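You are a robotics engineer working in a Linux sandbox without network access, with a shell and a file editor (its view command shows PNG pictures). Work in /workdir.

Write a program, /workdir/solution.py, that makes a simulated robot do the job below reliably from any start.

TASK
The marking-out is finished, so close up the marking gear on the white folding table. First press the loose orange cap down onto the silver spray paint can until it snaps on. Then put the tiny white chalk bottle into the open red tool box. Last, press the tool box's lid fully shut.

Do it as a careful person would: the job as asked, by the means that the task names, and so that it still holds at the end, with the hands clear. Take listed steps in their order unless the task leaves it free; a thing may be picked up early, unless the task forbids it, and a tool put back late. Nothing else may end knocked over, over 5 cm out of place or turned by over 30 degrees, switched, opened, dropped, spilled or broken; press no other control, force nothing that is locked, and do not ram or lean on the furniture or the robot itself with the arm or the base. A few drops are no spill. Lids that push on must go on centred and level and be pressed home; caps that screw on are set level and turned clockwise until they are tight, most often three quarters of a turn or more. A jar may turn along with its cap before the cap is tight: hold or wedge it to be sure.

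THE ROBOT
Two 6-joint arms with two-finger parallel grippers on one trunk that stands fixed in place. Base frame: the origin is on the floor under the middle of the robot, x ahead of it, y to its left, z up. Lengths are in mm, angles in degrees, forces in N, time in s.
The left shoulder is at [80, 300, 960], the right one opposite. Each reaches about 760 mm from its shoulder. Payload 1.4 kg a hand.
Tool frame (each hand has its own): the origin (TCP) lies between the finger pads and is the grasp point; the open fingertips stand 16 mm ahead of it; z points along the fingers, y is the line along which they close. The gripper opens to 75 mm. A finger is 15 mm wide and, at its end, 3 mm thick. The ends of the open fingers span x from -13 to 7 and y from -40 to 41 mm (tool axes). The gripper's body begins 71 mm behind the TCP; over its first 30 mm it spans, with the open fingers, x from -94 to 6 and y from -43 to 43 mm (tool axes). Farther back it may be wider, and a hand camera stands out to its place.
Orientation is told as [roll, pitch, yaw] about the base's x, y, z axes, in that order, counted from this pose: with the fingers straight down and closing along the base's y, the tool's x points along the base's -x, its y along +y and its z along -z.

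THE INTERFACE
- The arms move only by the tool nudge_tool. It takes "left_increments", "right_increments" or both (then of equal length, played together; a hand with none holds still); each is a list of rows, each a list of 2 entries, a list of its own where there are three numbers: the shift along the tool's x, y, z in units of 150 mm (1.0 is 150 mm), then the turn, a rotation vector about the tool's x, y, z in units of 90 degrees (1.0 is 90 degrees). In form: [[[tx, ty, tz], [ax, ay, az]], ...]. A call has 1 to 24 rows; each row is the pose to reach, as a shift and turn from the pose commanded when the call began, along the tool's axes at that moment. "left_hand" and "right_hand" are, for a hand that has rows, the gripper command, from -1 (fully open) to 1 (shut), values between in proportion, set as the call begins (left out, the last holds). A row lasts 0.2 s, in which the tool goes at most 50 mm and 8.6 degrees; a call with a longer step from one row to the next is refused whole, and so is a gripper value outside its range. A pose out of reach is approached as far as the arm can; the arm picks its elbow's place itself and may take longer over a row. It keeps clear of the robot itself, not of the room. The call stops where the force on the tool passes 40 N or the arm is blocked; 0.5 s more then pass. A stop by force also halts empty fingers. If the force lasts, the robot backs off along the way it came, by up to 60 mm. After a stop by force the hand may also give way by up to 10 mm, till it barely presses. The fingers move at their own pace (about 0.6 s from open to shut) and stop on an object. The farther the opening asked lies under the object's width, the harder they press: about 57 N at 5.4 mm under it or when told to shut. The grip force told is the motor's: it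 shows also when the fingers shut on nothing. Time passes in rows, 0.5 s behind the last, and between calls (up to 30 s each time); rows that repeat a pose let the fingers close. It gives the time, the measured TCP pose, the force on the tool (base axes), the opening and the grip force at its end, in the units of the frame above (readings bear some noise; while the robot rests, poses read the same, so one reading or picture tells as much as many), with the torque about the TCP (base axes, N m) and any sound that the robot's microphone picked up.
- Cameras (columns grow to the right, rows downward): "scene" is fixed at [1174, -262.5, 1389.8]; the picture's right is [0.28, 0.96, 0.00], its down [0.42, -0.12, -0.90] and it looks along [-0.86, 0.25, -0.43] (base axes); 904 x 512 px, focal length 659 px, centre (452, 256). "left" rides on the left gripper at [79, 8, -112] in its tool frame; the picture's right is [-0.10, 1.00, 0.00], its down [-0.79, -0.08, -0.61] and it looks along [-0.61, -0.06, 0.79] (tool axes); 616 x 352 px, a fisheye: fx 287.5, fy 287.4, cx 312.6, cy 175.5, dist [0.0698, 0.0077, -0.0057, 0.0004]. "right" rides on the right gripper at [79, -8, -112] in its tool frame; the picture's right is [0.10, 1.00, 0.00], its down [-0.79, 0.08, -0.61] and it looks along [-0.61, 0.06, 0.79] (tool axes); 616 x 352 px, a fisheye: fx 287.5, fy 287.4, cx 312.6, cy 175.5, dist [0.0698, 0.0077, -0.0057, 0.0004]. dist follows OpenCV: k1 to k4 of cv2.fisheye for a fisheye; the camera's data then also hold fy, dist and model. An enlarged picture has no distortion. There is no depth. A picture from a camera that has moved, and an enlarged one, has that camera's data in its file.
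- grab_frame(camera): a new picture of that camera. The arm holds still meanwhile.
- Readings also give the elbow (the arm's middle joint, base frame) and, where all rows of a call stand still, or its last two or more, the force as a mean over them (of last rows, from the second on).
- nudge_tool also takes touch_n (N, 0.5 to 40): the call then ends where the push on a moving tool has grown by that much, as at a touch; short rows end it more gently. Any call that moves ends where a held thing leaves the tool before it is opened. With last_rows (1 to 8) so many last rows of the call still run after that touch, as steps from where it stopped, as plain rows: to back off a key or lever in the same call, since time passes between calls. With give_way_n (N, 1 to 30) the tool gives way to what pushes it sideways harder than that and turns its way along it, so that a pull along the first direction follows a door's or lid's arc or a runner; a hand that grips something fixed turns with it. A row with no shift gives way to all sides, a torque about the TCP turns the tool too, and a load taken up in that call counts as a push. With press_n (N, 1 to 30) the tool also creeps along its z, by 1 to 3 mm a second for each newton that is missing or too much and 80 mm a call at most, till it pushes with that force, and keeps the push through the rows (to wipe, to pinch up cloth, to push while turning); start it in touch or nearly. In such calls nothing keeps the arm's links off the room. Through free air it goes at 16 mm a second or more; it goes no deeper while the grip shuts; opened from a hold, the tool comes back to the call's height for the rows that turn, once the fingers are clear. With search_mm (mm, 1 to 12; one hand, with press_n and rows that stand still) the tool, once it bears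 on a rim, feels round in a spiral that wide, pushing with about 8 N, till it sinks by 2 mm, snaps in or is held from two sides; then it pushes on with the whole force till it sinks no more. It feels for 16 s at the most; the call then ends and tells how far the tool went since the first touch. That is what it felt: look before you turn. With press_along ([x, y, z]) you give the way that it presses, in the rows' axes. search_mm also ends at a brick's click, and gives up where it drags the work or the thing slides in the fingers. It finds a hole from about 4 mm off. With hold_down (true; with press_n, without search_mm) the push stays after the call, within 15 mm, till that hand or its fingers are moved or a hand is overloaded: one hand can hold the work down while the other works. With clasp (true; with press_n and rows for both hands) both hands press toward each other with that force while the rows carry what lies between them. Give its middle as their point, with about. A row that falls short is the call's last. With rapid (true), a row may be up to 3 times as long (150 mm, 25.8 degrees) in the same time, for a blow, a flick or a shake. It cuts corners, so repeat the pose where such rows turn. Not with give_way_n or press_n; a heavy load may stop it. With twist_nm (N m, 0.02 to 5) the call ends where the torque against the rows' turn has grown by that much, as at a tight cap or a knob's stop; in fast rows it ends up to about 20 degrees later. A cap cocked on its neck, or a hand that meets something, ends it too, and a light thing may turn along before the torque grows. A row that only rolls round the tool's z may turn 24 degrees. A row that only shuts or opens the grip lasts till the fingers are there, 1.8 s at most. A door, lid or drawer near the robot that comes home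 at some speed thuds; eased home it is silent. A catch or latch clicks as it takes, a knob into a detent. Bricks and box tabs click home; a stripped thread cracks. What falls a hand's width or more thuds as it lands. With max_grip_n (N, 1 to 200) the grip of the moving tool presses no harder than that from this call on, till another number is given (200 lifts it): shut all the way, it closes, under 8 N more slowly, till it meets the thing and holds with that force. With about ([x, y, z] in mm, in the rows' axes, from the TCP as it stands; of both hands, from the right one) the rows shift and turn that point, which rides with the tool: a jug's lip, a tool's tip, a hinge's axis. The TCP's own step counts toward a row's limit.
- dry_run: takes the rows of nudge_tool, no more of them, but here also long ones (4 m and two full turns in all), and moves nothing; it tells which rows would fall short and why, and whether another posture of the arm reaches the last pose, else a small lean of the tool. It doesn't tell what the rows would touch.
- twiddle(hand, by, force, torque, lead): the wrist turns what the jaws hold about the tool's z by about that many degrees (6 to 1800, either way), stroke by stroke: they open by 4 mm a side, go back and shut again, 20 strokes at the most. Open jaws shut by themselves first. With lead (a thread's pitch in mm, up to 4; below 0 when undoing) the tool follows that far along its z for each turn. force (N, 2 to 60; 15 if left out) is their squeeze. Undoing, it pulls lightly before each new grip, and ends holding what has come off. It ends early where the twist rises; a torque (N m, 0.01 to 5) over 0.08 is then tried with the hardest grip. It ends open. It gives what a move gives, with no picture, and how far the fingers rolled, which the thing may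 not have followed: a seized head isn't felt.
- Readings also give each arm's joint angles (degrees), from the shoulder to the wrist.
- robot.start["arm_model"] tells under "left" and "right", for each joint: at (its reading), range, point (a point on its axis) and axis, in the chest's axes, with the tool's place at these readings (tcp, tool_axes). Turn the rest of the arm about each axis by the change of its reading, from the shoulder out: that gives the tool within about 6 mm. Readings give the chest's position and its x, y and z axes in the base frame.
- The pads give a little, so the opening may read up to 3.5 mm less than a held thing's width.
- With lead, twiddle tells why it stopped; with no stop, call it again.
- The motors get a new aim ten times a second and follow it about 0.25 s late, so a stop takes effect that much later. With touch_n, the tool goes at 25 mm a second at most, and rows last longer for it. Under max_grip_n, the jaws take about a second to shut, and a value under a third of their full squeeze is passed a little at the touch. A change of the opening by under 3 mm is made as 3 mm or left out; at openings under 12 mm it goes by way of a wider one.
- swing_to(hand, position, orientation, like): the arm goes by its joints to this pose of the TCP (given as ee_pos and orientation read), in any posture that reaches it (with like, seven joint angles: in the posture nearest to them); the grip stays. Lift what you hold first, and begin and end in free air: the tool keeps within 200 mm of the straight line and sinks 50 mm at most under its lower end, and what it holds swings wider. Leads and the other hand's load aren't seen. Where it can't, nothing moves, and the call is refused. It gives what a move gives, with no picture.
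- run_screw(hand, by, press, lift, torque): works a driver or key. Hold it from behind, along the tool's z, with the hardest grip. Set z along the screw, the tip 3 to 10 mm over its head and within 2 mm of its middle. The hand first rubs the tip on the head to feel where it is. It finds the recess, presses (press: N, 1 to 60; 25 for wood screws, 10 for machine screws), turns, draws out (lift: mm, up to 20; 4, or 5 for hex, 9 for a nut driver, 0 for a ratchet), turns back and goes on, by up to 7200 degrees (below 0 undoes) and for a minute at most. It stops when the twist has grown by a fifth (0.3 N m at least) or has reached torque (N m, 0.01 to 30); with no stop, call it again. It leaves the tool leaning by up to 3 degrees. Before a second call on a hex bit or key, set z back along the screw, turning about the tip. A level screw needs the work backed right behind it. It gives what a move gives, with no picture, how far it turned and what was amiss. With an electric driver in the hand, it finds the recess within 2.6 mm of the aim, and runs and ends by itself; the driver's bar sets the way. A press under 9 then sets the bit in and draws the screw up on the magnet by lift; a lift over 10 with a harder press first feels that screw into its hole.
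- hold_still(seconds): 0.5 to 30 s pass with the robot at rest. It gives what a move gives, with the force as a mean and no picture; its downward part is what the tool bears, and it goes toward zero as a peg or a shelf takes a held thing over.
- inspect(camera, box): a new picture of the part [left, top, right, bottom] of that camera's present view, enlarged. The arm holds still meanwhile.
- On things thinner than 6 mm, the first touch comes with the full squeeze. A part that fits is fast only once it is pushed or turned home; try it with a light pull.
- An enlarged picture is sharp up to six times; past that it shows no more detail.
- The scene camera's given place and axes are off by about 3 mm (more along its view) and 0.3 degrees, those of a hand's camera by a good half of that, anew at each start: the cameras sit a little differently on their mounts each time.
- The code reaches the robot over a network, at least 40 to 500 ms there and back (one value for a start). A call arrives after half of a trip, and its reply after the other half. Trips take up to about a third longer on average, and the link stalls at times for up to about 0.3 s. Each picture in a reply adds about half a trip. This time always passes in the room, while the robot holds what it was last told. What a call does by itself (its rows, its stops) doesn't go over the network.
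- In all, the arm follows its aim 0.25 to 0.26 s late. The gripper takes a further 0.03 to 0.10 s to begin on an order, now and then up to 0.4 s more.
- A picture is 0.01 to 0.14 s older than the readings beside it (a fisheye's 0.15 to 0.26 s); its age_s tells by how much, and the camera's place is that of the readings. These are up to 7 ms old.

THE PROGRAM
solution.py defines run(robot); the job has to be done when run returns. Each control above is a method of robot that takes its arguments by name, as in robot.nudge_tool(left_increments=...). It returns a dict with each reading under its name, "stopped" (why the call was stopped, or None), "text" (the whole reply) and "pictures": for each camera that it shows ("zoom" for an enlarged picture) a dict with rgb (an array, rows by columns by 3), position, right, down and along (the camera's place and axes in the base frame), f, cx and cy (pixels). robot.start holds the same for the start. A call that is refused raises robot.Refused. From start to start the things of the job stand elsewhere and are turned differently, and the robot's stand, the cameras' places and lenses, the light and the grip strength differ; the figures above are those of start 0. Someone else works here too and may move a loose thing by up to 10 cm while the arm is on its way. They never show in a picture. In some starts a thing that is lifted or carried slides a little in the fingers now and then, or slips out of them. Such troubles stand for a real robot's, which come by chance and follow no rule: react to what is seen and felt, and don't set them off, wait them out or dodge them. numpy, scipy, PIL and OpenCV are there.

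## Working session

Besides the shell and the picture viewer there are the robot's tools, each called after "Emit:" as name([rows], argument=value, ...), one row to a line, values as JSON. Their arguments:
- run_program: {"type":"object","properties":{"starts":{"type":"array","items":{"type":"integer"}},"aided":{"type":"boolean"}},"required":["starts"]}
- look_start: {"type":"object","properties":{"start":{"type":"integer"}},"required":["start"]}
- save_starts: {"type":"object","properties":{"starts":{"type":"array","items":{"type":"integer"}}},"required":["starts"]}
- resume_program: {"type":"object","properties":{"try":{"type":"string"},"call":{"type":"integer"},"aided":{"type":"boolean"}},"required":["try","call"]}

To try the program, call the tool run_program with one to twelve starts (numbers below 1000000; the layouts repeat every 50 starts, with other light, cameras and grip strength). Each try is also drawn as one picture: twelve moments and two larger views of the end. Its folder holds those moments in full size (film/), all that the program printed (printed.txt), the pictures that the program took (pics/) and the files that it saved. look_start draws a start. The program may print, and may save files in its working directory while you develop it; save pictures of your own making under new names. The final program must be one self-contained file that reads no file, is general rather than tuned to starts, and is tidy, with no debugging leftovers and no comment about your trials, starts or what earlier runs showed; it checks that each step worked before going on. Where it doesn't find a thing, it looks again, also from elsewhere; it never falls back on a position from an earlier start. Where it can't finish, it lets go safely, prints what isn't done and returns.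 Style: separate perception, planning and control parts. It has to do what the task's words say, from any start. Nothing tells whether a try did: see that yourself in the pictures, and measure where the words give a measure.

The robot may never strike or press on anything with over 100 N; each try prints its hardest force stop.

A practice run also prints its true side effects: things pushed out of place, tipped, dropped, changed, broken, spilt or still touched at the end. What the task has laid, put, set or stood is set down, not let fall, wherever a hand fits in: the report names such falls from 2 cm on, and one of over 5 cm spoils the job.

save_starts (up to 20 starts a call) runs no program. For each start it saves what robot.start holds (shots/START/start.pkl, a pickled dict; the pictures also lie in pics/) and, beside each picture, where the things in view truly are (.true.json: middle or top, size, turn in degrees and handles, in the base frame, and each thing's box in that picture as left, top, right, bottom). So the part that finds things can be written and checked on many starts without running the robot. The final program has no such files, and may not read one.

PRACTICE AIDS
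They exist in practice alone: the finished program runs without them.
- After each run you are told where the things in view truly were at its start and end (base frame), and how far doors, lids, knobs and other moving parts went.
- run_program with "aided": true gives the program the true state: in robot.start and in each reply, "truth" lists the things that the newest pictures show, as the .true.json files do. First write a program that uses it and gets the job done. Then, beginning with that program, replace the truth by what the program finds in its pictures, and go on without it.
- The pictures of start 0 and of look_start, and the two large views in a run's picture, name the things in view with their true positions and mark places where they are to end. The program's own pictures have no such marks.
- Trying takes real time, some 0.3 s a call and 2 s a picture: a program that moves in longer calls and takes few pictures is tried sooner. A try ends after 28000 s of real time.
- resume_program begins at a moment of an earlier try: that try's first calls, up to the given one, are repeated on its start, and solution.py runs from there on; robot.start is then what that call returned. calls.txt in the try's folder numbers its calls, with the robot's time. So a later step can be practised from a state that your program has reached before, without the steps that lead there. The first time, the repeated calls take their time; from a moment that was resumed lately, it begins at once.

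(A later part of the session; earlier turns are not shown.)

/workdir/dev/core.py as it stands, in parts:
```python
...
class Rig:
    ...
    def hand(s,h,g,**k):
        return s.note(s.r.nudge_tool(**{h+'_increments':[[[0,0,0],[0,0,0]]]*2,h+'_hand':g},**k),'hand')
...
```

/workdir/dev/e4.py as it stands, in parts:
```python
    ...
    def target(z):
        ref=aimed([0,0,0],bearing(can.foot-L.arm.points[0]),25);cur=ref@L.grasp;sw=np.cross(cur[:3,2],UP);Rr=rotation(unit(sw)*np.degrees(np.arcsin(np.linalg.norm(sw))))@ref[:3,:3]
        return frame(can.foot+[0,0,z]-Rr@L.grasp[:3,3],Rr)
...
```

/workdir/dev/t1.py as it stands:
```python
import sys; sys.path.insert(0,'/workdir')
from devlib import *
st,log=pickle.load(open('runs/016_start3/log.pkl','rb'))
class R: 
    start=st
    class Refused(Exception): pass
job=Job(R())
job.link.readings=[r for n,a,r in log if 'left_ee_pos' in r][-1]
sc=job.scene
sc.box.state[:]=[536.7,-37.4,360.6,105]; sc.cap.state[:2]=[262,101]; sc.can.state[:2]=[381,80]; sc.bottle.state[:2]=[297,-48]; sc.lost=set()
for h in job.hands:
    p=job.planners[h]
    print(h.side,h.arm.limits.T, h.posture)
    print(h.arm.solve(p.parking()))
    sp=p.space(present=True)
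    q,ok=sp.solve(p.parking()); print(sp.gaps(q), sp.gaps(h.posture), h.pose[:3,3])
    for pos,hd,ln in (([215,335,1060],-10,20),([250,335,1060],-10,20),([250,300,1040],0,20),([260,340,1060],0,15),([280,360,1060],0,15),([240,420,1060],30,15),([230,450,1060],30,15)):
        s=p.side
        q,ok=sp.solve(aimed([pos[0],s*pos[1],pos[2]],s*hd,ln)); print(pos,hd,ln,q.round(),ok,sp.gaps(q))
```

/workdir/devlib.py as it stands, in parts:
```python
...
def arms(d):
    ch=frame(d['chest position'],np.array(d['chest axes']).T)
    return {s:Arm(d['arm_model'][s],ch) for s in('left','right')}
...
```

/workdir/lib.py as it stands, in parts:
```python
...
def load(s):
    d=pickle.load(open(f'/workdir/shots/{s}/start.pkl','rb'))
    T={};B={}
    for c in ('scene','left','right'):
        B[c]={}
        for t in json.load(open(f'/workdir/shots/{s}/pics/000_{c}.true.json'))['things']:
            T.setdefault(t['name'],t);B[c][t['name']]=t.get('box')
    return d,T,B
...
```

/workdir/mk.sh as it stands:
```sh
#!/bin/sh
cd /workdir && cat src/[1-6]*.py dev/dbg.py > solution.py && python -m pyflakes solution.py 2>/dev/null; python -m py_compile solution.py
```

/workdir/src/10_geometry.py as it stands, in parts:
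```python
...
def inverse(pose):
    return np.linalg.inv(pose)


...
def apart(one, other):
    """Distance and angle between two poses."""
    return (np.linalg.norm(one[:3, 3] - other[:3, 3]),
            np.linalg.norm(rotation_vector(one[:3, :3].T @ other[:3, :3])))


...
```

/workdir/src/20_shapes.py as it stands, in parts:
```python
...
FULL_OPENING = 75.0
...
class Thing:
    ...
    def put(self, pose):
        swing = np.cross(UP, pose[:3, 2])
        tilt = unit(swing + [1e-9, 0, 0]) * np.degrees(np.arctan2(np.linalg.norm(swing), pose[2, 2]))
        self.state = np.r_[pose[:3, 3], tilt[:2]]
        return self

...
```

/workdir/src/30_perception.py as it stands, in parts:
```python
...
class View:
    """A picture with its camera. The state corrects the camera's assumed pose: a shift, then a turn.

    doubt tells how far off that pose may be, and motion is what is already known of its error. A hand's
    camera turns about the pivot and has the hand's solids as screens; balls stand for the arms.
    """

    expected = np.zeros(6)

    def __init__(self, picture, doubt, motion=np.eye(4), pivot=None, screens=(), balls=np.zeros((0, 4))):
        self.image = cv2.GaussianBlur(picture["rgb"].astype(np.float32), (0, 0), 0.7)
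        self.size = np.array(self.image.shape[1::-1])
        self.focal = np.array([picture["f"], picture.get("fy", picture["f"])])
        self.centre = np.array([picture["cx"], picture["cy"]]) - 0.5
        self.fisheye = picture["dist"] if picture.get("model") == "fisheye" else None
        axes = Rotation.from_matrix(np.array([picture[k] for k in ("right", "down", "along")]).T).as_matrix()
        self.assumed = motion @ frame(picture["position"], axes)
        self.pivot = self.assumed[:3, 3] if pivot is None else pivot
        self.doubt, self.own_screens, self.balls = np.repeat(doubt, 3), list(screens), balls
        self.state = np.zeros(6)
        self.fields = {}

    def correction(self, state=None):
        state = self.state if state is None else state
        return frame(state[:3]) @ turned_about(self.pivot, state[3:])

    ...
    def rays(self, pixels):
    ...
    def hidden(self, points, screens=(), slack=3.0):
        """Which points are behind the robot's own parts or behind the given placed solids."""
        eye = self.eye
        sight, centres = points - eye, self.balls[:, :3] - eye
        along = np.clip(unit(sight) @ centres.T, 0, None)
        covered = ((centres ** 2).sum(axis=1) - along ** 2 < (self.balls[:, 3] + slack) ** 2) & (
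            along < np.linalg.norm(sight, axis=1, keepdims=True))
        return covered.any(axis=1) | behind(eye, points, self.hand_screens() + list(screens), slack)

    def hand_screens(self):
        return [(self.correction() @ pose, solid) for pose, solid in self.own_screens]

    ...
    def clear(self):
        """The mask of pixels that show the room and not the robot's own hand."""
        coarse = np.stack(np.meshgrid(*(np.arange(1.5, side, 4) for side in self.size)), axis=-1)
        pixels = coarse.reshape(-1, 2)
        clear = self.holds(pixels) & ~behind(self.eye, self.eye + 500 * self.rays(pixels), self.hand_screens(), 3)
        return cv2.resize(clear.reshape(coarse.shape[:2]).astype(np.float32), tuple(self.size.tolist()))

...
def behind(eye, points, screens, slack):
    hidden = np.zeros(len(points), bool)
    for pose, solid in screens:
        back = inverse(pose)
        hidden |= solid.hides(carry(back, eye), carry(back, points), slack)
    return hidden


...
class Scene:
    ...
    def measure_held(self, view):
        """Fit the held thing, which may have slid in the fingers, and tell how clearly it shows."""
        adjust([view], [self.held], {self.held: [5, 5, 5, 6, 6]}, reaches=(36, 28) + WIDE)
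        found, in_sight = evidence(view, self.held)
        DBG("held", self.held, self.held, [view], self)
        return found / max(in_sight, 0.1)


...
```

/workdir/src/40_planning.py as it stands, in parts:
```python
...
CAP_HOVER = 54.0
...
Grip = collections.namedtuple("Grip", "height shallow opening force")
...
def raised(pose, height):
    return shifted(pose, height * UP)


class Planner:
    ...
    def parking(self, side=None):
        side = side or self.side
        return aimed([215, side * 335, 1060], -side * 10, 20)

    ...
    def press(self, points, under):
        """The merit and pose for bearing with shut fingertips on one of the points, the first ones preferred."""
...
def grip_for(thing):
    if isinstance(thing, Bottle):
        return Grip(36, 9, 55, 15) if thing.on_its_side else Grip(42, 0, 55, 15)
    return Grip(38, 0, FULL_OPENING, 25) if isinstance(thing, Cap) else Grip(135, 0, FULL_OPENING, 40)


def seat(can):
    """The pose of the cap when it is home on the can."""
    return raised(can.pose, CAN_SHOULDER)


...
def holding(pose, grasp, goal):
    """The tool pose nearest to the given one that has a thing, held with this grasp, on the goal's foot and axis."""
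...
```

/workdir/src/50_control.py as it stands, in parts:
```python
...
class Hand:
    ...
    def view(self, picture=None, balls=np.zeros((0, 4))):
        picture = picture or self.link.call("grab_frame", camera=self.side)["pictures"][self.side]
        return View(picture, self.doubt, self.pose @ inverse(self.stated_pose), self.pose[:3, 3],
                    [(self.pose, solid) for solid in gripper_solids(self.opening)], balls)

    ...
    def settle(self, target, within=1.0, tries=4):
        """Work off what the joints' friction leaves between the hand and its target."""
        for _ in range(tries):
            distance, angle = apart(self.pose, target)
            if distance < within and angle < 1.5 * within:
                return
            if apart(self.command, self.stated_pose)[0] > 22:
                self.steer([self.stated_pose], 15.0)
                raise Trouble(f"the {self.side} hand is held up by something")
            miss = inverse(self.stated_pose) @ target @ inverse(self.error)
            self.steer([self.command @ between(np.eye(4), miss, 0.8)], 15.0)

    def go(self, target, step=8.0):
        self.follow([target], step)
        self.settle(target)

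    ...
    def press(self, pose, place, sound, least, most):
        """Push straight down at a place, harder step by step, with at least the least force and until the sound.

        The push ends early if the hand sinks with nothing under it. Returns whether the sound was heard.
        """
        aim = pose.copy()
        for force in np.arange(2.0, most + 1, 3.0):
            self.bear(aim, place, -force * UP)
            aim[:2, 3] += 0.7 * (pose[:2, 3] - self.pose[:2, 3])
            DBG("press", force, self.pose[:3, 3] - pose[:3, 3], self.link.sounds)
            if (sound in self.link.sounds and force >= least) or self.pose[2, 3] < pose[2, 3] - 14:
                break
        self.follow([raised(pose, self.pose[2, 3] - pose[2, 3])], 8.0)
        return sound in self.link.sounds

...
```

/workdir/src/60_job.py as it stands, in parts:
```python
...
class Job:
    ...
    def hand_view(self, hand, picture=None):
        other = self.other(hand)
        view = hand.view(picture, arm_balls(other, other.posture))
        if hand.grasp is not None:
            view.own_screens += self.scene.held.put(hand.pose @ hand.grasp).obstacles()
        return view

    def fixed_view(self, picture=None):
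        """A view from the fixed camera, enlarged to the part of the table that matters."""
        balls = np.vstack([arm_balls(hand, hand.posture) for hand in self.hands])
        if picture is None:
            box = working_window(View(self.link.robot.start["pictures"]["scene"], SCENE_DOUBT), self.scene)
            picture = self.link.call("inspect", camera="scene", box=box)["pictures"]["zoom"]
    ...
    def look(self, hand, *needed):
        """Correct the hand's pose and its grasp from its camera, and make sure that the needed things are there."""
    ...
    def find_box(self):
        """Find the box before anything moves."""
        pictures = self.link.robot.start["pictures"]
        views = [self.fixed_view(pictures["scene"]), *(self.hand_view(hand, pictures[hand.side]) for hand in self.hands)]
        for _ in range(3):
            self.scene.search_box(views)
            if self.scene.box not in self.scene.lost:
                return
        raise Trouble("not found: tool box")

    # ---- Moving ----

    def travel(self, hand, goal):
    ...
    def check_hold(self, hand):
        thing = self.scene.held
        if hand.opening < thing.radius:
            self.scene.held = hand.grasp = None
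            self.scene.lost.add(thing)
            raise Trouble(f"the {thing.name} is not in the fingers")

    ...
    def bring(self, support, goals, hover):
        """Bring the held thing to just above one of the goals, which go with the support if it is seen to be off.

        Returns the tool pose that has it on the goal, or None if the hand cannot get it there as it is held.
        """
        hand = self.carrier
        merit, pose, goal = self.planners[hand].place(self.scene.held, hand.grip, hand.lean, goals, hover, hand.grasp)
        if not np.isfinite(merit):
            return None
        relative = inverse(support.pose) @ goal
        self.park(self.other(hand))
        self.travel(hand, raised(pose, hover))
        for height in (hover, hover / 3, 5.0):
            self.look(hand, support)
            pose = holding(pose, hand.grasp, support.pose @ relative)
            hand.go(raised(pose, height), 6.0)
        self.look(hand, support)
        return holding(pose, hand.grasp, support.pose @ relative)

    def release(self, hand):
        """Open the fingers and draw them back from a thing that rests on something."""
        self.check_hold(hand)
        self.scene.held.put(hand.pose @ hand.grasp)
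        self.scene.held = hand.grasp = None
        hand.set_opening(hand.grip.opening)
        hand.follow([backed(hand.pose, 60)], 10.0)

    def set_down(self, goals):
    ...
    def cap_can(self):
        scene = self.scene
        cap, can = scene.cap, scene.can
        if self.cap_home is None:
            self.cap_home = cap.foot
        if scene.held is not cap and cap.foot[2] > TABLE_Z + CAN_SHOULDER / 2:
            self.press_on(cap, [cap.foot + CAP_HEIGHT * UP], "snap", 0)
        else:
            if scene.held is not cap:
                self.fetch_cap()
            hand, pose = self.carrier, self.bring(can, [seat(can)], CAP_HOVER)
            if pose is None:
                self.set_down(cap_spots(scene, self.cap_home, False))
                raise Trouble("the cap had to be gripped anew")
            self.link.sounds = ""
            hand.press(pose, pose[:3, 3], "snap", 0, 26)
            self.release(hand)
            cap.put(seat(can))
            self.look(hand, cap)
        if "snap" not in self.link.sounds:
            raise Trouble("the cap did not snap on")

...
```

```bash
cd /workdir; sed -i 's/aimed(\[215, side \* 335, 1060\], -side \* 10, 20)/aimed([255, side * 335, 1065], -side * 10, 24)/' src/40_planning.py; python dev/t1.py | grep -A1 array; ./mk.sh
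```

```text
(array([[-13.3, -23.7, 103.7,  77.8,  80.7, -21.5]]), array([ True]))
[147.4] [111.1] [ 200.7  137.3 1007.3]
--
(array([[-13.3, -23.7, 103.7,  77.8,  80.7, -21.5]]), array([ True]))
[28.8] [112.] [ 269.3 -148.  1006. ]
```

Emit:
run_program(starts=[3], aided=true)

```text
start 3: the program ran to its end; ended at 257 s after 164 calls; force stops 0; side effects: none; picture: runs/017_start3/film.png
truly, at the start (base frame, mm): marking paint can middle [379.0, 79.0, 842.0], turned -87.0 degrees; chalk bottle middle [295.0, -49.0, 777.0], turned 165.0 degrees; tool box middle [530.0, -40.0, 801.0], turned -90.0 degrees; tool box lid middle [705.0, -40.0, 957.0], turned to 105.0 degrees (shut 0.0, open 105.0); delivery note middle [420.0, 340.0, 740.0], its own corners [[346.0, 181.0, 740.0], [552.0, 225.0, 740.0], [494.0, 499.0, 740.0], [288.0, 455.0, 740.0]], 100% lying open; travel mug lid middle [600.0, 465.0, 938.0], turned 0.0 degrees; travel mug middle [600.0, 465.0, 833.0], turned 0.0 degrees; marking paint cap middle [260.0, 100.0, 768.0], turned 0.0 degrees; white screw carton middle [472.0, -515.0, 875.0], turned -4.0 degrees; anchor box middle [810.0, 220.0, 777.0], turned -12.0 degrees; folding plan table middle [578.0, 667.0, 370.0], turned 0.0 degrees; orange carton back flap middle [744.0, -490.0, 918.0], turned to 118.0 degrees (shut 0.0, open 200.0)
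truly, at the end (base frame, mm): marking paint can middle [379.0, 79.0, 842.0], turned -87.0 degrees; tool box middle [530.0, -40.0, 801.0], turned -90.0 degrees; tool box lid middle [529.0, -40.0, 907.0], turned to -0.0 degrees (shut 0.0, open 105.0); marking paint cap middle [378.0, 76.0, 933.0], turned 61.0 degrees; white screw carton middle [472.0, -515.0, 875.0], turned -4.0 degrees; delivery note middle [420.0, 340.0, 740.0], its own corners [[346.0, 181.0, 740.0], [552.0, 225.0, 740.0], [494.0, 499.0, 740.0], [288.0, 455.0, 740.0]], 100% lying open; travel mug lid middle [600.0, 465.0, 938.0], turned 0.0 degrees; travel mug middle [600.0, 465.0, 833.0], turned 0.0 degrees
truly, parts that move: tool box lid turns from 0 (shut) to 105 (open) degrees: 105 at the start, -0 to 105 on the way, -0 at the end; orange carton back flap turns from 0 (shut) to 200 (open) degrees: 118 at the start, 118 to 118 on the way, 118 at the end; site radio volume dial turns from 0 (shut) to 120 (open) degrees: 0 at the start, 0 to 0 on the way, 0 at the end
cap_can: the cap did not snap on
```

```bash
cd /workdir; cut -c1-170 runs/017_start3/debug.txt | grep -v "check" 
```

```text
[0 10s] box tool box [536.2 -31.6 360.3 105. ] err [6.2 8.4 0. ] 0.55(0.6) 0.45(0.4) 0.66(0.4) [-1.1 -2.9  0.6 -0.2  0.  -0. ] [ 2.   0.7 -0.4 -1.5 -1.   0.1] [ 2.8  9.2 
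[9 18s] found cap [260.2 100.4 740.    0.    0. ] err [0.2 0.4 0. ] 1.04(1.0) 1.02(1.0) 1.06(1.0)
[9 29s] found can [381.   80.4 740.    0.    0. ] err [2.  1.4 0.5] 0.48(1.0) 0.58(0.7) 0.50(0.5)
[9 40s] found bottle [297.5 -48.  740.    0.    0. ] err [2.5 1.  0.5] 0.53(1.0) 0.45(1.0) 0.60(1.0)
[9 43s] plan left [24.0, 24.0] 30 [262.8 101.4 778. ] z[-0.0, -0.5, -0.87]
[11 43s] grip left_hand -1.0 74.9 0.0 [198.6, 140.6, 1009.4]
[23 45s] grip left_hand 1.0 66.6 24.5 [259.4, 91.1, 776.3]
[25 45s] held cap [258.1 100.4 762.5  -0.8   1. ] err [ 1.6 -1.2  1.5] 0.01(0.8)
[28 47s] held cap [380.1  76.8 962.    1.   -0.5] err [0.8 1.3 2. ] 0.01(0.8)
[33 47s] held cap [377.7  79.8 963.8   0.4   0.4] err [0.9 0.6 1.8] 0.01(0.8)
[36 48s] held cap [379.6  79.6 927.1  -0.   -0.3] err [0.4 0.6 2.1] 0.02(0.8)
[42 49s] held cap [376.   81.9 910.9   0.7   0.3] err [0.1 2.6 0.9] 0.01(0.8)
[43 49s] press 2.0 [-3.6  3.7 -2.3] 
[44 49s] press 5.0 [-3.1  2.3 -2.6] 
[45 49s] press 8.0 [-3.4  3.  -3.7] 
[46 49s] press 11.0 [-2.4  2.6 -4.2] 
[47 49s] press 14.0 [-3.5  1.7 -4.6] 
[48 49s] press 17.0 [-3.5  2.7 -5.5] 
[49 49s] press 20.0 [-4.2  2.5 -8.6] 
[50 49s] press 23.0 [ -0.4  -0.4 -22.8] 
[52 49s] grip left_hand -1.0 74.9 0.1 [385.7, 70.5, 922.8]
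[62 53s] plan left [26.4, 25.1] [376.2  82.5 979.5] z[0.35, -0.24, -0.91]
[65 53s] grip left_hand 1.0 0.0 15.0 [202.2, 135.7, 1008.1]
[71 53s] press 2.0 [-0.9  1.8  1.1] 
[72 53s] press 5.0 [-1.5  1.5  0.5] 
[73 53s] press 8.0 [-2.   1.4 -0.1] 
[74 53s] press 11.0 [-2.4  1.  -0.3] 
[75 53s] press 14.0 [-3.   0.1 -0.9] 
[76 53s] press 17.0 [-2.8  0.  -1.2] 
[77 53s] press 20.0 [-2.1  1.1 -1.7] 
[78 53s] press 23.0 [-2.2  1.1 -3.5] 
[79 53s] press 26.0 [-2.2  1.6 -7.2] 
[80 53s] press 29.0 [-2.5  1.1 -7.9] 
[81 53s] press 32.0 [-2.1  1.  -8.2] 
[83 53s] EVENT snap None
[83 57s] plan right [26.9, 28.6] 40 [297.3 -47.3 782. ] z[0.32, 0.56, -0.77]
[86 57s] grip right_hand -0.47 55.0 0.1 [254.5, -340.8, 1062.6]
[95 58s] grip right_hand 1.0 33.0 14.7 [296.4, -49.7, 779.4]
[97 59s] held bottle [291.5 -51.1 759.6   1.6  -0.9] err [-0.1  1.9  0.1] 0.00(0.8)
[100 60s] held bottle [538.8  31.9 770.3   2.6  -0.4] err [ 0.5  0.2 -0.3] -0.00(0.8)
[102 60s] held bottle [535.5  29.7 768.7   2.    0.3] err [-0.3  0.4  0.2] 0.00(0.8)
[106 61s] held bottle [536.2  30.4 753.4   2.9   0. ] err [ 0.2  0.5 -0.2] 0.00(0.8)
[112 61s] held bottle [536.8  29.9 748.9   2.7  -0.1] err [0.7 1.2 0.4] 0.00(0.8)
[114 61s] grip right_hand -0.47 54.7 0.1 [538.1, 26.3, 786.6]
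[116 62s] plan right [22.5, 32.3] [ 680.6 -234.8 1018.5] z[0.91, -0.01, -0.42][ 554.4 -233.4  999.7] z[1.0, -0.01, -0.03][ 379.9 -227.1  872.2] z[0.77, -0.29, -0.57]
[117 62s] grip right_hand -0.07 39.7 0.1 [529.2, -10.2, 824.9]
[125 63s] grip right_hand 1.0 5.4 4.9 [679.7, -237.2, 1011.8]
[127 63s] grip right_hand 0.33 25.3 0.1 [559.4, -237.2, 997.7]
[129 63s] EVENT click None
[137 66s] plan right [32.3, 32.7] [463.5 -98.6 938. ] z[0.36, 0.22, -0.91]
[140 66s] grip right_hand 1.0 0.0 25.1 [194.2, -142.2, 1008.0]
[147 67s] press 2.0 [-3.3 -1.7  1.9] click
[148 67s] press 5.0 [-3.7 -1.2  1.4] click
[149 67s] press 8.0 [-3.1 -1.7  1.1] click
[150 67s] press 11.0 [-3.1 -1.7  0.7] click
[151 67s] press 14.0 [-3.  -1.1  0.1] click
[164 69s] end
```

View /workdir/runs/017_start3/film.png

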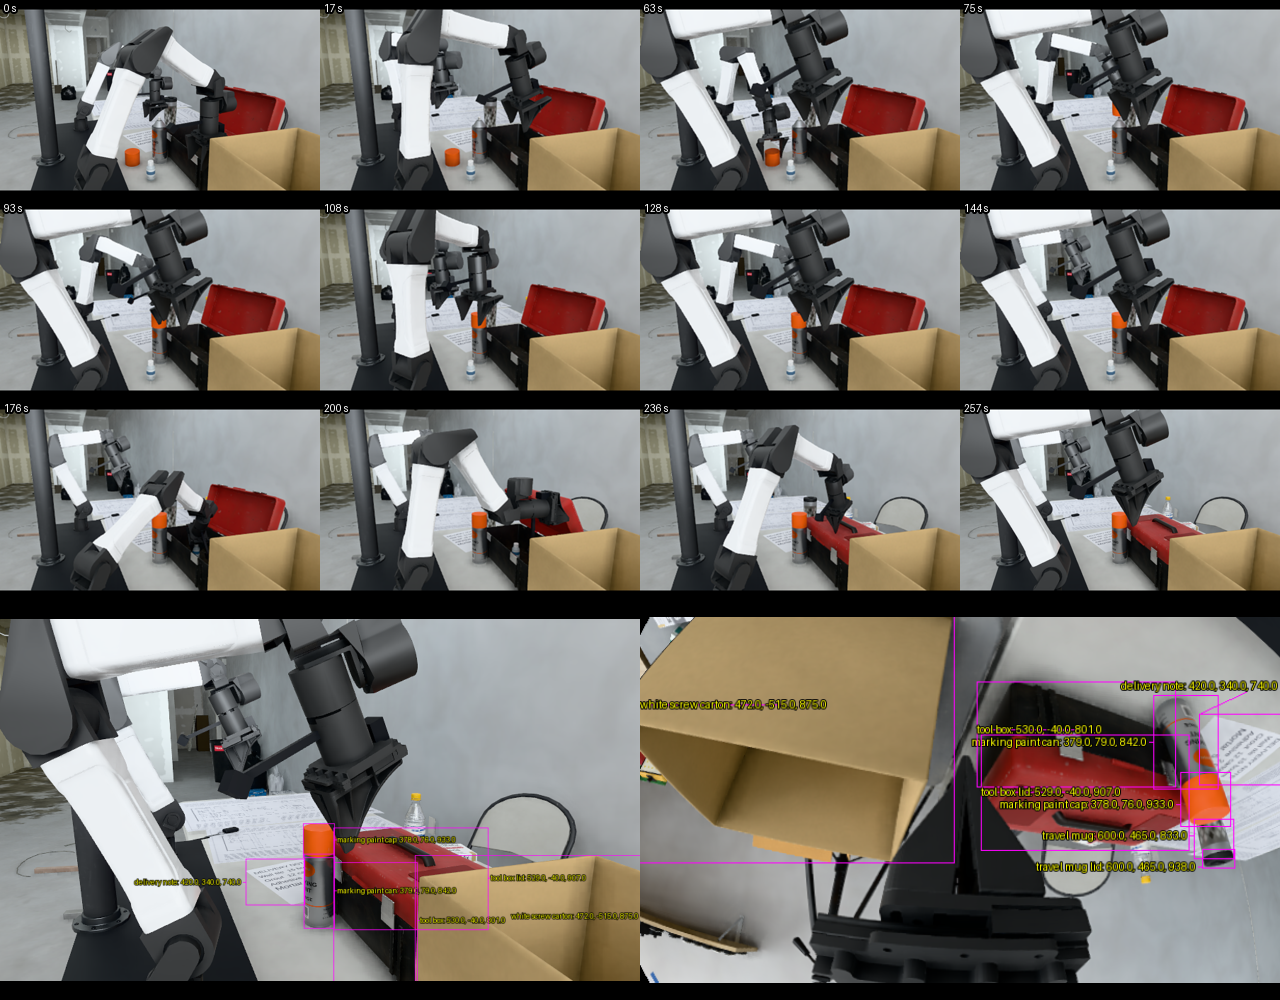

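```bash
cd /workdir; cat > dev/tr.py <<'E'
import sys; sys.path.insert(0,'/workdir')
from devlib import *
import glob
run=glob.glob(f'/workdir/runs/{sys.argv[1]}*')[0]
st,log=pickle.load(open(run+'/log.pkl','rb'))
side=sys.argv[2]; a,b=int(sys.argv[3]),int(sys.argv[4])
names=sys.argv[5:] 
for i,(n,ar,r) in enumerate(log[a-1:b],a):
    T={t['name']:t for t in r.get('truth',[]) or []}
    s=f"{i} {n[:6]} "
    k=side+'_increments'
    if k in ar: s+=f"{ar[k][0]} {np.array(ar[k][1][0])*150} {np.array(ar[k][1][1])*90} "
    if 'left_ee_pos' in r: s+=f"-> {np.array(r[side+'_ee_pos'])} {np.array(r[side+'_orientation'])} F{np.array(r[side+'_ft_force'])} w{r[side+'_grip_width']} t{r['clock']} {r.get('heard') or ''} {r.get('stopped') or ''}"
    for nm in names:
        for kk in T:
            if kk.endswith(nm): s+=f" {nm}{np.array(T[kk]['centre'])}"
    print(s)
E
python dev/tr.py 017 left 26 56 cap can; python dev/tr.py 017 left 70 84 cap can; grep -E "^\[(28|33|36|42|54) " runs/017_start3/debug.txt
```

```text
26 nudge_ 19 [-108.   130.4 -162. ] [-31.3   1.  -51.2] -> [386.4  72.3 995.3] [  1.9 -30.3 -34.6] F[ 5.5 -4.4  2.9] w66.6 t74.6   cap[380.  74. 987.] can[379.  79. 842.]
27 nudge_ 1 [-0.4  1.  -1.8] [-0.2 -0.4 -0.4] -> [385.6  73.3 996.4] [  1.7 -30.7 -34. ] F[ 3.  -2.5  0.8] w66.6 t75.4   cap[379.  75. 988.] can[379.  79. 842.]
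28 grab_f  cap[379.  75. 988.] can[379.  79. 842.]
29 nudge_ 1 [ 3.4 -0.1  0.1] [ 0.4  1.1 -0.6] -> [384.1  74.7 995.5] [  1.2 -30.2 -33.1] F[ 1.3 -1.7  0.7] w66.6 t77.0   cap[378.  77. 988.] can[379.  79. 842.]
30 nudge_ 1 [-0.1  1.  -1.6] [ 0.  -0.1 -0.2] -> [384.9  76.1 995.5] [  1.2 -30.1 -33. ] F[-2.2  0.4 -2.4] w66.6 t77.8   cap[379.  78. 988.] can[379.  79. 842.]
31 nudge_ 1 [-0.2 -0.3 -1.6] [ 0.1 -0.2 -0.1] -> [383.7  77.1 995. ] [  1.2 -29.7 -32.9] F[-3.2  0.4 -1.6] w66.6 t78.5   cap[377.  79. 987.] can[379.  79. 842.]
32 nudge_ 1 [-1.4 -0.4 -1.4] [ 0.1 -0.5 -0.1] -> [383.7  76.1 998. ] [  0.6 -30.3 -32.8] F[-0.1  1.3 -2.2] w66.6 t79.3   cap[377.  79. 990.] can[379.  79. 842.]
33 grab_f  cap[377.  79. 990.] can[379.  79. 842.]
34 nudge_ 7 [20.5 -1.2 35.8] [-0.1  0.7  0.4] -> [382.9  77.1 964.3] [  0.8 -30.5 -32.7] F[ 2.1 -2.1  2. ] w66.6 t82.0   cap[377.  79. 956.] can[379.  79. 842.]
35 nudge_ 1 [ 0.4 -0.6  2.8] [-0.   0.2  0.2] -> [384.2  75.3 960.7] [  1.  -30.2 -32.9] F[-2.5  1.5 -0.6] w66.6 t82.8   cap[379.  79. 953.] can[379.  79. 842.]
36 grab_f  cap[379.  79. 953.] can[379.  79. 842.]
37 nudge_ 2 [ 7.2 -1.4  8.1] [-0.1  0.2  0.2] -> [382.8  75.2 952.3] [  1.  -30.3 -33. ] F[ 1.9 -1.1  2.6] w66.6 t84.6   cap[377.  79. 945.] can[379.  79. 842.]
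38 nudge_ 1 [ 2.4 -0.7  2.9] [-0.1  0.4  0.2] -> [382.5  74.2 949.1] [  1.2 -30.  -33.2] F[-0.3  0.7  1.4] w66.6 t85.4   cap[378.  78. 942.] can[379.  79. 842.]
39 nudge_ 1 [1.3 0.2 0.6] [-0.   0.1  0.1] -> [382.4  74.7 948.5] [  1.3 -29.9 -33.2] F[ 0.8 -0.2  1.7] w66.6 t86.2   cap[377.  79. 941.] can[379.  79. 842.]
40 nudge_ 1 [ 0.8 -0.1  0.3] [0.  0.1 0.1] -> [381.2  75.7 946.1] [  1.3 -29.6 -33.2] F[0.4 1.  2. ] w66.6 t87.0   cap[376.  80. 938.] can[379.  79. 842.]
41 nudge_ 1 [-1.2 -0.2 -0.7] [ 0.  -0.2  0. ] -> [381.1  75.4 945.8] [  1.3 -29.6 -33.2] F[-2.   2.7  0.3] w66.6 t87.8   cap[376.  79. 938.] can[379.  79. 842.]
42 grab_f  cap[376.  79. 938.] can[379.  79. 842.]
43 nudge_ 1 [ 3.8 -1.6  5.9] [ 0.1  1.1 -0.1] -> [380.6  74.3 941.3] [  1.4 -28.9 -33.4] F[-4.9  3.2 -2.2] w66.6 t89.3   cap[375.  78. 934.] can[379.  79. 842.]
44 nudge_ 1 [ 9.8 -1.   6.6] [0.  2.8 0.1] -> [381.1  72.9 940.9] [  1.3 -28.5 -33.4] F[-4.5  4.1  2.1] w66.6 t90.1   cap[376.  77. 934.] can[380.  78. 843.]
45 nudge_ 1 [ 9.7 -0.4  6.2] [0.1 2.7 0. ] -> [380.7  73.6 939.8] [  1.3 -27.8 -33.4] F[ 0.  -0.2  7.3] w66.6 t90.8   cap[376.  77. 933.] can[379.  78. 843.]
46 nudge_ 1 [ 8.5 -0.5  6.4] [0.  2.6 0. ] -> [381.7  73.2 939.2] [  1.3 -27.1 -33.4] F[-4.7  4.1  8.3] w66.6 t91.6   cap[377.  76. 933.] can[380.  78. 843.]
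47 nudge_ 1 [ 7.8 -0.8  6.3] [0.  2.4 0. ] -> [380.6  72.3 938.7] [  1.3 -26.2 -33.6] F[-3.6  3.6 12.7] w66.6 t92.4   cap[377.  77. 933.] can[380.  78. 843.]
48 nudge_ 1 [ 6.5 -0.3  6.4] [ 0.2  2.3 -0. ] -> [380.6  73.3 937.7] [  1.3 -25.1 -33.5] F[-3.7  3.2 17.3] w66.6 t93.2   cap[376.  77. 933.] can[379.  79. 843.]
49 nudge_ 1 [ 4.8 -0.1  6.6] [-0.1  2.1  0. ] -> [379.8  73.2 934.5] [  1.5 -23.8 -33.7] F[-4.1  3.4 17.5] w66.6 t94.0   cap[375.  78. 933.] can[379.  79. 843.]
50 nudge_ 1 [ 2.9 -0.8  6.7] [ 0.2  1.8 -0. ] -> [383.6  70.3 920.2] [  1.7 -22.4 -33.6] F[-0.3  1.7 15.7] w65.3 t94.8   cap[375.  78. 933.] can[379.  79. 842.]
51 nudge_ 8 [-45.1   3.4 -37.3] [ -0.5 -18.6  -0.2] -> [386.8  70.7 924.1] [  1.6 -30.4 -33.4] F[ 0.4 -1.3  1.2] w64.6 t97.0   cap[374.  78. 933.] can[379.  79. 842.]
52 nudge_ 1 [0 0 0] [0 0 0] -> [385.7  70.5 922.8] [  1.7 -30.3 -33.4] F[ 2.6 -1.6  0.9] w74.9 t97.9   cap[375.  78. 933.] can[379.  79. 842.]
53 nudge_ 7 [ -2.3  -0.2 -61. ] [-0.4 -0.1 -0.1] -> [358.9  85.4 968.1] [  1.5 -29.6 -33.6] F[ 1.   0.4 -2.5] w74.9 t99.9   cap[375.  78. 933.] can[379.  79. 842.]
54 grab_f  cap[375.  78. 933.] can[379.  79. 842.]
55 nudge_ 2 [-17.2   0.9 -30.7] [0.3 0.7 0.2] -> [ 357.7   85.8 1005.9] [  1.5 -29.2 -33.7] F[-3.6  4.2 -4.1] w74.9 t101.9   cap[375.  78. 933.] can[379.  79. 842.]
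56 nudge_ 6 [137.8 -42.8 -78. ] [ -7.7  24.  -29.4] -> [ 202.3  131.4 1010.2] [-0.4 -5.3 -3. ] F[ 4.3 -1.1  2. ] w74.9 t104.1   cap[375.  78. 933.] can[379.  79. 842.]
70 nudge_ 1 [ 1.3 -0.2  1.6] [0.1 0.1 0.1] -> [376.6  75.7 984.5] [  1.  -25.1 -37.3] F[ 1.3 -0.8  1.9] w0.0 t124.9   cap[375.  78. 933.] can[379.  79. 842.]
71 nudge_ 1 [ 8.  -0.3  7.8] [ 0.   1.6 -0.1] -> [375.8  77.3 979.5] [  0.8 -24.6 -37.1] F[ 2.7 -1.9  4.7] w0.0 t125.7   cap[376.  78. 933.] can[379.  79. 843.]
72 nudge_ 1 [ 8.9 -1.1  6.3] [ 0.1  2.5 -0. ] -> [375.2  77.  978.9] [  0.7 -24.4 -37.2] F[ 0.5 -1.   7. ] w0.0 t126.4   cap[375.  78. 933.] can[379.  79. 842.]
73 nudge_ 1 [ 8.4 -0.8  6.3] [ 0.2  2.4 -0.1] -> [374.7  76.9 978.3] [  0.7 -24.3 -37.2] F[-1.  -0.2  8.9] w0.0 t127.2   cap[375.  78. 933.] can[379.  79. 842.]
74 nudge_ 1 [ 8.  -0.4  6.3] [ 0.2  2.4 -0.1] -> [374.3  76.5 978. ] [  0.6 -23.9 -37.2] F[-5.7  2.7  9.3] w0.0 t128.0   cap[375.  78. 933.] can[379.  79. 842.]
75 nudge_ 1 [7.1 0.1 6.3] [ 0.1  2.3 -0.1] -> [373.7  75.6 977.4] [  0.5 -23.1 -37.3] F[-5.2  3.1 12.2] w0.0 t128.8   cap[375.  78. 933.] can[379.  79. 842.]
76 nudge_ 1 [5.2 0.4 6.4] [ 0.3  2.  -0.1] -> [373.9  75.6 977. ] [  0.5 -22.6 -37.3] F[-1.6  1.7 18. ] w0.0 t129.6   cap[375.  78. 933.] can[379.  79. 842.]
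77 nudge_ 1 [5.7 0.8 6.2] [ 0.1  2.1 -0.1] -> [374.6  76.7 976.5] [  0.2 -22.2 -37.1] F[-2.9  1.1 18.3] w0.0 t130.3   cap[375.  78. 933.] can[379.  79. 842.]
78 nudge_ 1 [5.2 0.5 6.1] [ 0.   2.1 -0.1] -> [374.5  76.7 974.7] [  0.2 -21.4 -37. ] F[-3.7  2.3 20.8] w0.0 t131.1   cap[375.  78. 933.] can[379.  79. 842.]
79 nudge_ 1 [3.1 0.1 6.2] [ 0.1  1.7 -0.1] -> [374.4  77.2 970.9] [  0.  -20.3 -36.9] F[-3.8  1.9 24.1] w0.0 t131.9   cap[376.  78. 933.] can[379.  79. 842.]
80 nudge_ 1 [1.9 0.3 6.2] [ 0.   1.5 -0.1] -> [374.1  76.7 970.1] [  0.  -19.3 -37. ] F[-4.   3.1 24.8] w0.0 t132.7   cap[376.  78. 933.] can[379.  79. 842.]
81 nudge_ 1 [0.3 0.3 6.3] [ 0.1  1.3 -0. ] -> [374.5  76.6 969.8] [ -0.3 -18.8 -36.8] F[-4.4  2.6 27.9] w0.0 t133.5   cap[376.  78. 933.] can[379.  79. 842.]
82 nudge_ 11 [-45.5  -1.  -71.3] [ -1.3 -22.    0.7] -> [378.4  73.5 979.7] [  0.5 -26.4 -37. ] F[-1.7  2.3  4.1] w0.0 t136.3   cap[379.  76. 934.] can[381.  77. 843.]
83 nudge_ 5 [-18.4   0.6 -39.1] [-0. -0.  0.] -> [ 377.3   75.8 1013.8] [  0.6 -25.6 -37. ] F[-3.3  3.4 -3.8] w0.0 t137.8 snap  cap[378.  76. 933.] can[379.  79. 842.]
84 nudge_ 11 [ 203.3  132.1 -149.2] [-10.2   1.3 -22.3] -> [ 260.3  327.6 1065.2] [  1.  -24.7 -12.7] F[-0.6  0.6 -0.1] w0.0 t144.5   cap[378.  76. 933.] can[379.  79. 842.]
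[28 46s] check tool box [537.3 -36.2 360.1 105. ] err [7.3 3.8 0. ] 0.77(0.4) [ 1.2 -1.9  0.1  0.3 -0.9 -0.8]
[28 46s] check can [380.2  80.3 740.    0.    0. ] err [1.2 1.3 0.5] 0.60(0.2)
[28 46s] check bottle [299.1 -48.5 740.    0.    0. ] err [4.1 0.5 0.5] 0.00(0.0)
[28 47s] held cap [380.1  76.8 962.    1.   -0.5] err [0.8 1.3 2. ] 0.01(0.8)
[33 47s] check tool box [537.2 -36.4 360.1 105. ] err [7.2 3.6 0. ] 0.78(0.4) [ 0.2  0.3  0.4  0.  -0.1  0.1]
[33 47s] check can [380.1  80.1 740.    0.    0. ] err [1.1 1.1 0.5] 0.62(0.3)
[33 47s] check bottle [299.1 -48.5 740.    0.    0. ] err [4.1 0.5 0.5] 0.00(0.0)
[33 47s] held cap [377.7  79.8 963.8   0.4   0.4] err [0.9 0.6 1.8] 0.01(0.8)
[36 48s] check tool box [537.4 -36.8 360.4 105. ] err [7.4 3.2 0. ] 0.76(0.3) [ 1.4  1.   0.3 -0.5 -0.2  0.2]
[36 48s] check can [379.6  80.3 740.    0.    0. ] err [0.6 1.3 0.5] 0.80(0.3)
[36 48s] check bottle [298.  -49.4 740.    0.    0. ] err [ 3.  -0.4  0.5] 0.61(0.2)
[36 48s] held cap [379.6  79.6 927.1  -0.   -0.3] err [0.4 0.6 2.1] 0.02(0.8)
[42 49s] check tool box [536.2 -35.4 360.5 105. ] err [6.2 4.6 0. ] 0.69(0.3) [-0.4  1.8 -1.   0.1  0.4  0.2]
[42 49s] check can [381.6  77.8 740.    0.    0. ] err [ 2.6 -1.2  0.5] 0.77(0.1)
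[42 49s] check bottle [297.1 -49.5 740.    0.    0. ] err [ 2.1 -0.5  0.5] 0.53(0.5)
[42 49s] held cap [376.   81.9 910.9   0.7   0.3] err [0.1 2.6 0.9] 0.01(0.8)
[54 49s] check tool box [537.1 -36.3 360.3 105. ] err [7.1 3.7 0. ] 0.81(0.4) [ 1.2 -1.4 -1.3  0.  -0.  -0.2]
[54 49s] check cap [376.6  80.4 906.5   0.    0. ] err [1.6 2.4 1.5] 1.00(1.0)
[54 49s] check can [383.9  76.7 740.    0.    0. ] err [ 4.9 -2.3  0.5] 0.74(0.1)
[54 49s] check bottle [298.1 -49.2 740.    0.    0. ] err [ 3.1 -0.2  0.5] 0.51(0.6)
```

```bash
cd /workdir; python - <<'E'
import re
def sub(f,a,b,n=1):
    s=open(f).read(); assert s.count(a)>=1,(f,a); open(f,'w').write(s.replace(a,b) if n==0 else s.replace(a,b,n))
P='src/30_perception.py';J='src/60_job.py';C='src/50_control.py';L='src/40_planning.py'
sub(P,"""    camera turns about the pivot and has the hand's solids as screens; balls stand for the arms.""","""    camera turns about the pivot and has the hand's solids and its load as screens; balls stand for the arms.""")
sub(P,"""        self.doubt, self.own_screens, self.balls = np.repeat(doubt, 3), list(screens), balls
""","""        self.doubt, self.hand, self.load, self.balls = np.repeat(doubt, 3), list(screens), [], balls
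""")
sub(P,"behind(eye, points, self.hand_screens() + list(screens), slack)","behind(eye, points, self.riding(self.hand + self.load) + list(screens), slack)")
sub(P,"""    def hand_screens(self):
        return [(self.correction() @ pose, solid) for pose, solid in self.own_screens]""","""    def riding(self, screens):
        return [(self.correction() @ pose, solid) for pose, solid in screens]""")
sub(P,"self.rays(pixels), self.hand_screens(), 3)","self.rays(pixels), self.riding(self.hand), 3)")
sub(P,'''and tell how clearly it shows."""
''','''and tell how clearly it shows."""
        view.load = []
''')
sub(J,"view.own_screens += self.scene.held","view.load = self.scene.held")
sub(J,"""        if hand.grasp is not None:
            self.check_hold(hand)
            del view.own_screens[-len(scene.held.hulls):]
            scene.held.put(hand.pose @ hand.grasp)
            if scene.measure_held(view) > scene.held.least_clearness:
                hand.grasp = inverse(hand.pose) @ scene.held.pose
""","""        if hand.grasp is not None:
            self.measure_grasp(hand, view)

    def measure_grasp(self, hand, view):
        self.check_hold(hand)
        thing = self.scene.held.put(hand.pose @ hand.grasp)
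        if self.scene.measure_held(view) > thing.least_clearness:
            hand.grasp = inverse(hand.pose) @ thing.pose
""")
sub(J,"""        for height in (hover, hover / 3, 5.0):
            self.look(hand, support)
            pose = holding(pose, hand.grasp, support.pose @ relative)
            hand.go(raised(pose, height), 6.0)
        self.look(hand, support)
        return holding(pose, hand.grasp, support.pose @ relative)
""","""        self.look(hand, support)
        return self.lower(hand, pose, support, relative, hover)

    def lower(self, hand, pose, support, relative, hover):
        \"\"\"Come down from the hover height with the held thing true over its place on the support.\"\"\"
        for height in (hover * 0.9, hover * 0.4):
            pose = holding(pose, hand.grasp, support.pose @ relative)
            hand.go(raised(pose, height), 6.0)
            self.look(hand, support)
        pose = holding(pose, hand.grasp, support.pose @ relative)
        hand.go(raised(pose, 4.0), 6.0)
        self.measure_grasp(hand, self.hand_view(hand))
        return holding(pose, hand.grasp, support.pose @ relative)
""")
sub(J,"""            hand.press(pose, pose[:3, 3], "snap", 0, 26)
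""","""            for _ in range(3):
                hand.settle(raised(pose, 3.0), 0.7, 10)
                if hand.press(pose, pose[:3, 3], "snap", 0, 26):
                    break
                pose = self.lower(hand, pose, can, inverse(can.pose) @ seat(can), CAP_HOVER)
            else:
                hand.go(pose)
""")
sub(C,"""            distance, angle = apart(self.pose, target)
            if distance < within and angle < 1.5 * within:
""","""            across, upright = np.split(np.abs(target[:3, 3] - self.pose[:3, 3]), [2])
            if max(np.linalg.norm(across), upright[0] / 2, apart(self.pose, target)[1] / 1.5) < within:
""")
sub(C,"pose[2, 3] - 14:","pose[2, 3] - 9:")
sub(L,"Grip(38, 0, FULL_OPENING, 25)","Grip(38, 0, FULL_OPENING, 40)")
E
cat > dev/ed.py <<'E'
def sub(f,a,b,n=1):
    s=open(f).read(); assert s.count(a)>=1,(f,a); open(f,'w').write(s.replace(a,b) if n==0 else s.replace(a,b,n))
G='/workdir/src/10_geometry.py';S='/workdir/src/20_shapes.py';P='/workdir/src/30_perception.py';J='/workdir/src/60_job.py';C='/workdir/src/50_control.py';L='/workdir/src/40_planning.py'
E
./mk.sh
```

```text
(no output)
```

Emit:
run_program(starts=[0,1,4], aided=true)

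```text
start 0: the program ran to its end; ended at 265 s after 153 calls; force stops 0; side effects: none; picture: runs/018_start0/film.png
truly, at the start (base frame, mm): marking paint can middle [409.0, 99.0, 842.0], turned -130.0 degrees; chalk bottle middle [271.0, -15.0, 777.0], turned 60.0 degrees; tool box middle [580.0, -40.0, 801.0], turned -90.0 degrees; tool box lid middle [755.0, -40.0, 957.0], turned to 105.0 degrees (shut 0.0, open 105.0); delivery note middle [470.0, 340.0, 740.0], its own corners [[396.0, 181.0, 740.0], [602.0, 225.0, 740.0], [544.0, 499.0, 740.0], [338.0, 455.0, 740.0]], 100% lying open; marking paint cap middle [310.0, 100.0, 768.0], turned 0.0 degrees; travel mug lid middle [650.0, 465.0, 938.0], turned 0.0 degrees; travel mug middle [650.0, 465.0, 833.0], turned 0.0 degrees; white screw carton middle [522.0, -515.0, 875.0], turned -4.0 degrees
truly, at the end (base frame, mm): marking paint can middle [409.0, 99.0, 842.0], turned -130.0 degrees; tool box middle [576.0, -40.0, 801.0], turned -91.0 degrees; tool box lid middle [575.0, -40.0, 907.0], turned to -0.0 degrees (shut 0.0, open 105.0); marking paint cap middle [409.0, 99.0, 933.0], turned 104.0 degrees; white screw carton middle [522.0, -515.0, 875.0], turned -4.0 degrees; delivery note middle [470.0, 340.0, 740.0], its own corners [[396.0, 181.0, 740.0], [602.0, 225.0, 740.0], [544.0, 499.0, 740.0], [338.0, 455.0, 740.0]], 100% lying open; travel mug lid middle [650.0, 465.0, 938.0], turned 0.0 degrees
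truly, parts that move: tool box lid turns from 0 (shut) to 105 (open) degrees: 105 at the start, -0 to 105 on the way, -0 at the end; orange carton back flap turns from 0 (shut) to 200 (open) degrees: 118 at the start, 118 to 118 on the way, 118 at the end; site radio volume dial turns from 0 (shut) to 120 (open) degrees: 0 at the start, 0 to 0 on the way, 0 at the end
cap_can: the left hand is held up by something

start 1: the program ran to its end; ended at 242 s after 173 calls; force stops 0; side effects: marking can/cap is still touched; picture: runs/018_start1/film.png
truly, at the start (base frame, mm): marking paint can middle [352.0, 231.0, 842.0], turned -159.0 degrees; chalk bottle middle [193.0, 17.0, 777.0], turned -71.0 degrees; tool box middle [530.0, 60.0, 801.0], turned -90.0 degrees; tool box lid middle [705.0, 60.0, 957.0], turned to 105.0 degrees (shut 0.0, open 105.0); marking paint cap middle [260.0, 200.0, 768.0], turned 0.0 degrees; white screw carton middle [472.0, -415.0, 875.0], turned -4.0 degrees; delivery note middle [420.0, 440.0, 740.0], its own corners [[346.0, 281.0, 740.0], [552.0, 325.0, 740.0], [494.0, 599.0, 740.0], [288.0, 555.0, 740.0]], 100% lying open; ceiling clip box middle [364.0, -706.0, 752.0], turned 10.0 degrees; power load box middle [485.0, -665.0, 802.0], turned 8.0 degrees; travel mug lid middle [600.0, 565.0, 938.0], turned 0.0 degrees; drive pin box middle [475.0, -675.0, 760.0], turned 52.0 degrees; travel mug middle [600.0, 565.0, 833.0], turned 0.0 degrees
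truly, at the end (base frame, mm): marking paint can middle [353.0, 231.0, 842.0], turned -160.0 degrees; chalk bottle middle [193.0, 17.0, 777.0], turned -71.0 degrees; tool box middle [530.0, 60.0, 801.0], turned -90.0 degrees; tool box lid middle [705.0, 60.0, 957.0], turned to 105.0 degrees (shut 0.0, open 105.0); marking paint cap middle [258.0, 193.0, 789.0], turned -13.0 degrees; delivery note middle [420.0, 440.0, 740.0], its own corners [[346.0, 281.0, 740.0], [552.0, 325.0, 740.0], [494.0, 599.0, 740.0], [288.0, 555.0, 740.0]], 100% lying open; white screw carton middle [472.0, -415.0, 875.0], turned -4.0 degrees
truly, parts that move: tool box lid turns from 0 (shut) to 105 (open) degrees: 105 at the start, 105 to 105 on the way, 105 at the end; orange carton back flap turns from 0 (shut) to 200 (open) degrees: 118 at the start, 118 to 118 on the way, 118 at the end; site radio volume dial turns from 0 (shut) to 120 (open) degrees: 0 at the start, 0 to 0 on the way, 0 at the end
cap_can: the left hand is held up by something
cap_can: the left hand is held up by something
cap_can: the left hand is held up by something
cap_can: the left hand is held up by something
cap_can: the left hand is held up by something
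cap_can: the left hand is held up by something
Stopped: it went wrong too often. Not done: press the cap onto the can; put the chalk bottle into the tool box; press the lid shut.

start 4: the program ran to its end; ended at 239 s after 145 calls; force stops 0; side effects: none; picture: runs/018_start4/film.png
truly, at the start (base frame, mm): marking paint can middle [421.0, 90.0, 842.0], turned 100.0 degrees; chalk bottle middle [439.0, -145.0, 777.0], turned 83.0 degrees; tool box middle [580.0, -40.0, 801.0], turned -90.0 degrees; tool box lid middle [755.0, -40.0, 957.0], turned to 105.0 degrees (shut 0.0, open 105.0); delivery note middle [470.0, 340.0, 740.0], its own corners [[396.0, 181.0, 740.0], [602.0, 225.0, 740.0], [544.0, 499.0, 740.0], [338.0, 455.0, 740.0]], 100% lying open; marking paint cap middle [310.0, 100.0, 768.0], turned 0.0 degrees; travel mug lid middle [650.0, 465.0, 938.0], turned 0.0 degrees; travel mug middle [650.0, 465.0, 833.0], turned 0.0 degrees; white screw carton middle [522.0, -515.0, 875.0], turned -4.0 degrees
truly, at the end (base frame, mm): marking paint can middle [421.0, 90.0, 842.0], turned 100.0 degrees; tool box middle [577.0, -40.0, 801.0], turned -91.0 degrees; tool box lid middle [576.0, -40.0, 907.0], turned to -0.0 degrees (shut 0.0, open 105.0); marking paint cap middle [421.0, 90.0, 933.0], turned -17.0 degrees; delivery note middle [470.0, 340.0, 740.0], its own corners [[396.0, 181.0, 740.0], [602.0, 225.0, 740.0], [544.0, 499.0, 740.0], [338.0, 455.0, 740.0]], 100% lying open; white screw carton middle [522.0, -515.0, 875.0], turned -4.0 degrees; travel mug lid middle [650.0, 465.0, 938.0], turned 0.0 degrees
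truly, parts that move: tool box lid turns from 0 (shut) to 105 (open) degrees: 105 at the start, -0 to 105 on the way, -0 at the end; orange carton back flap turns from 0 (shut) to 200 (open) degrees: 118 at the start, 118 to 118 on the way, 118 at the end; site radio volume dial turns from 0 (shut) to 120 (open) degrees: 0 at the start, 0 to 0 on the way, 0 at the end
stow_bottle: the right arm stopped: out of reach
```

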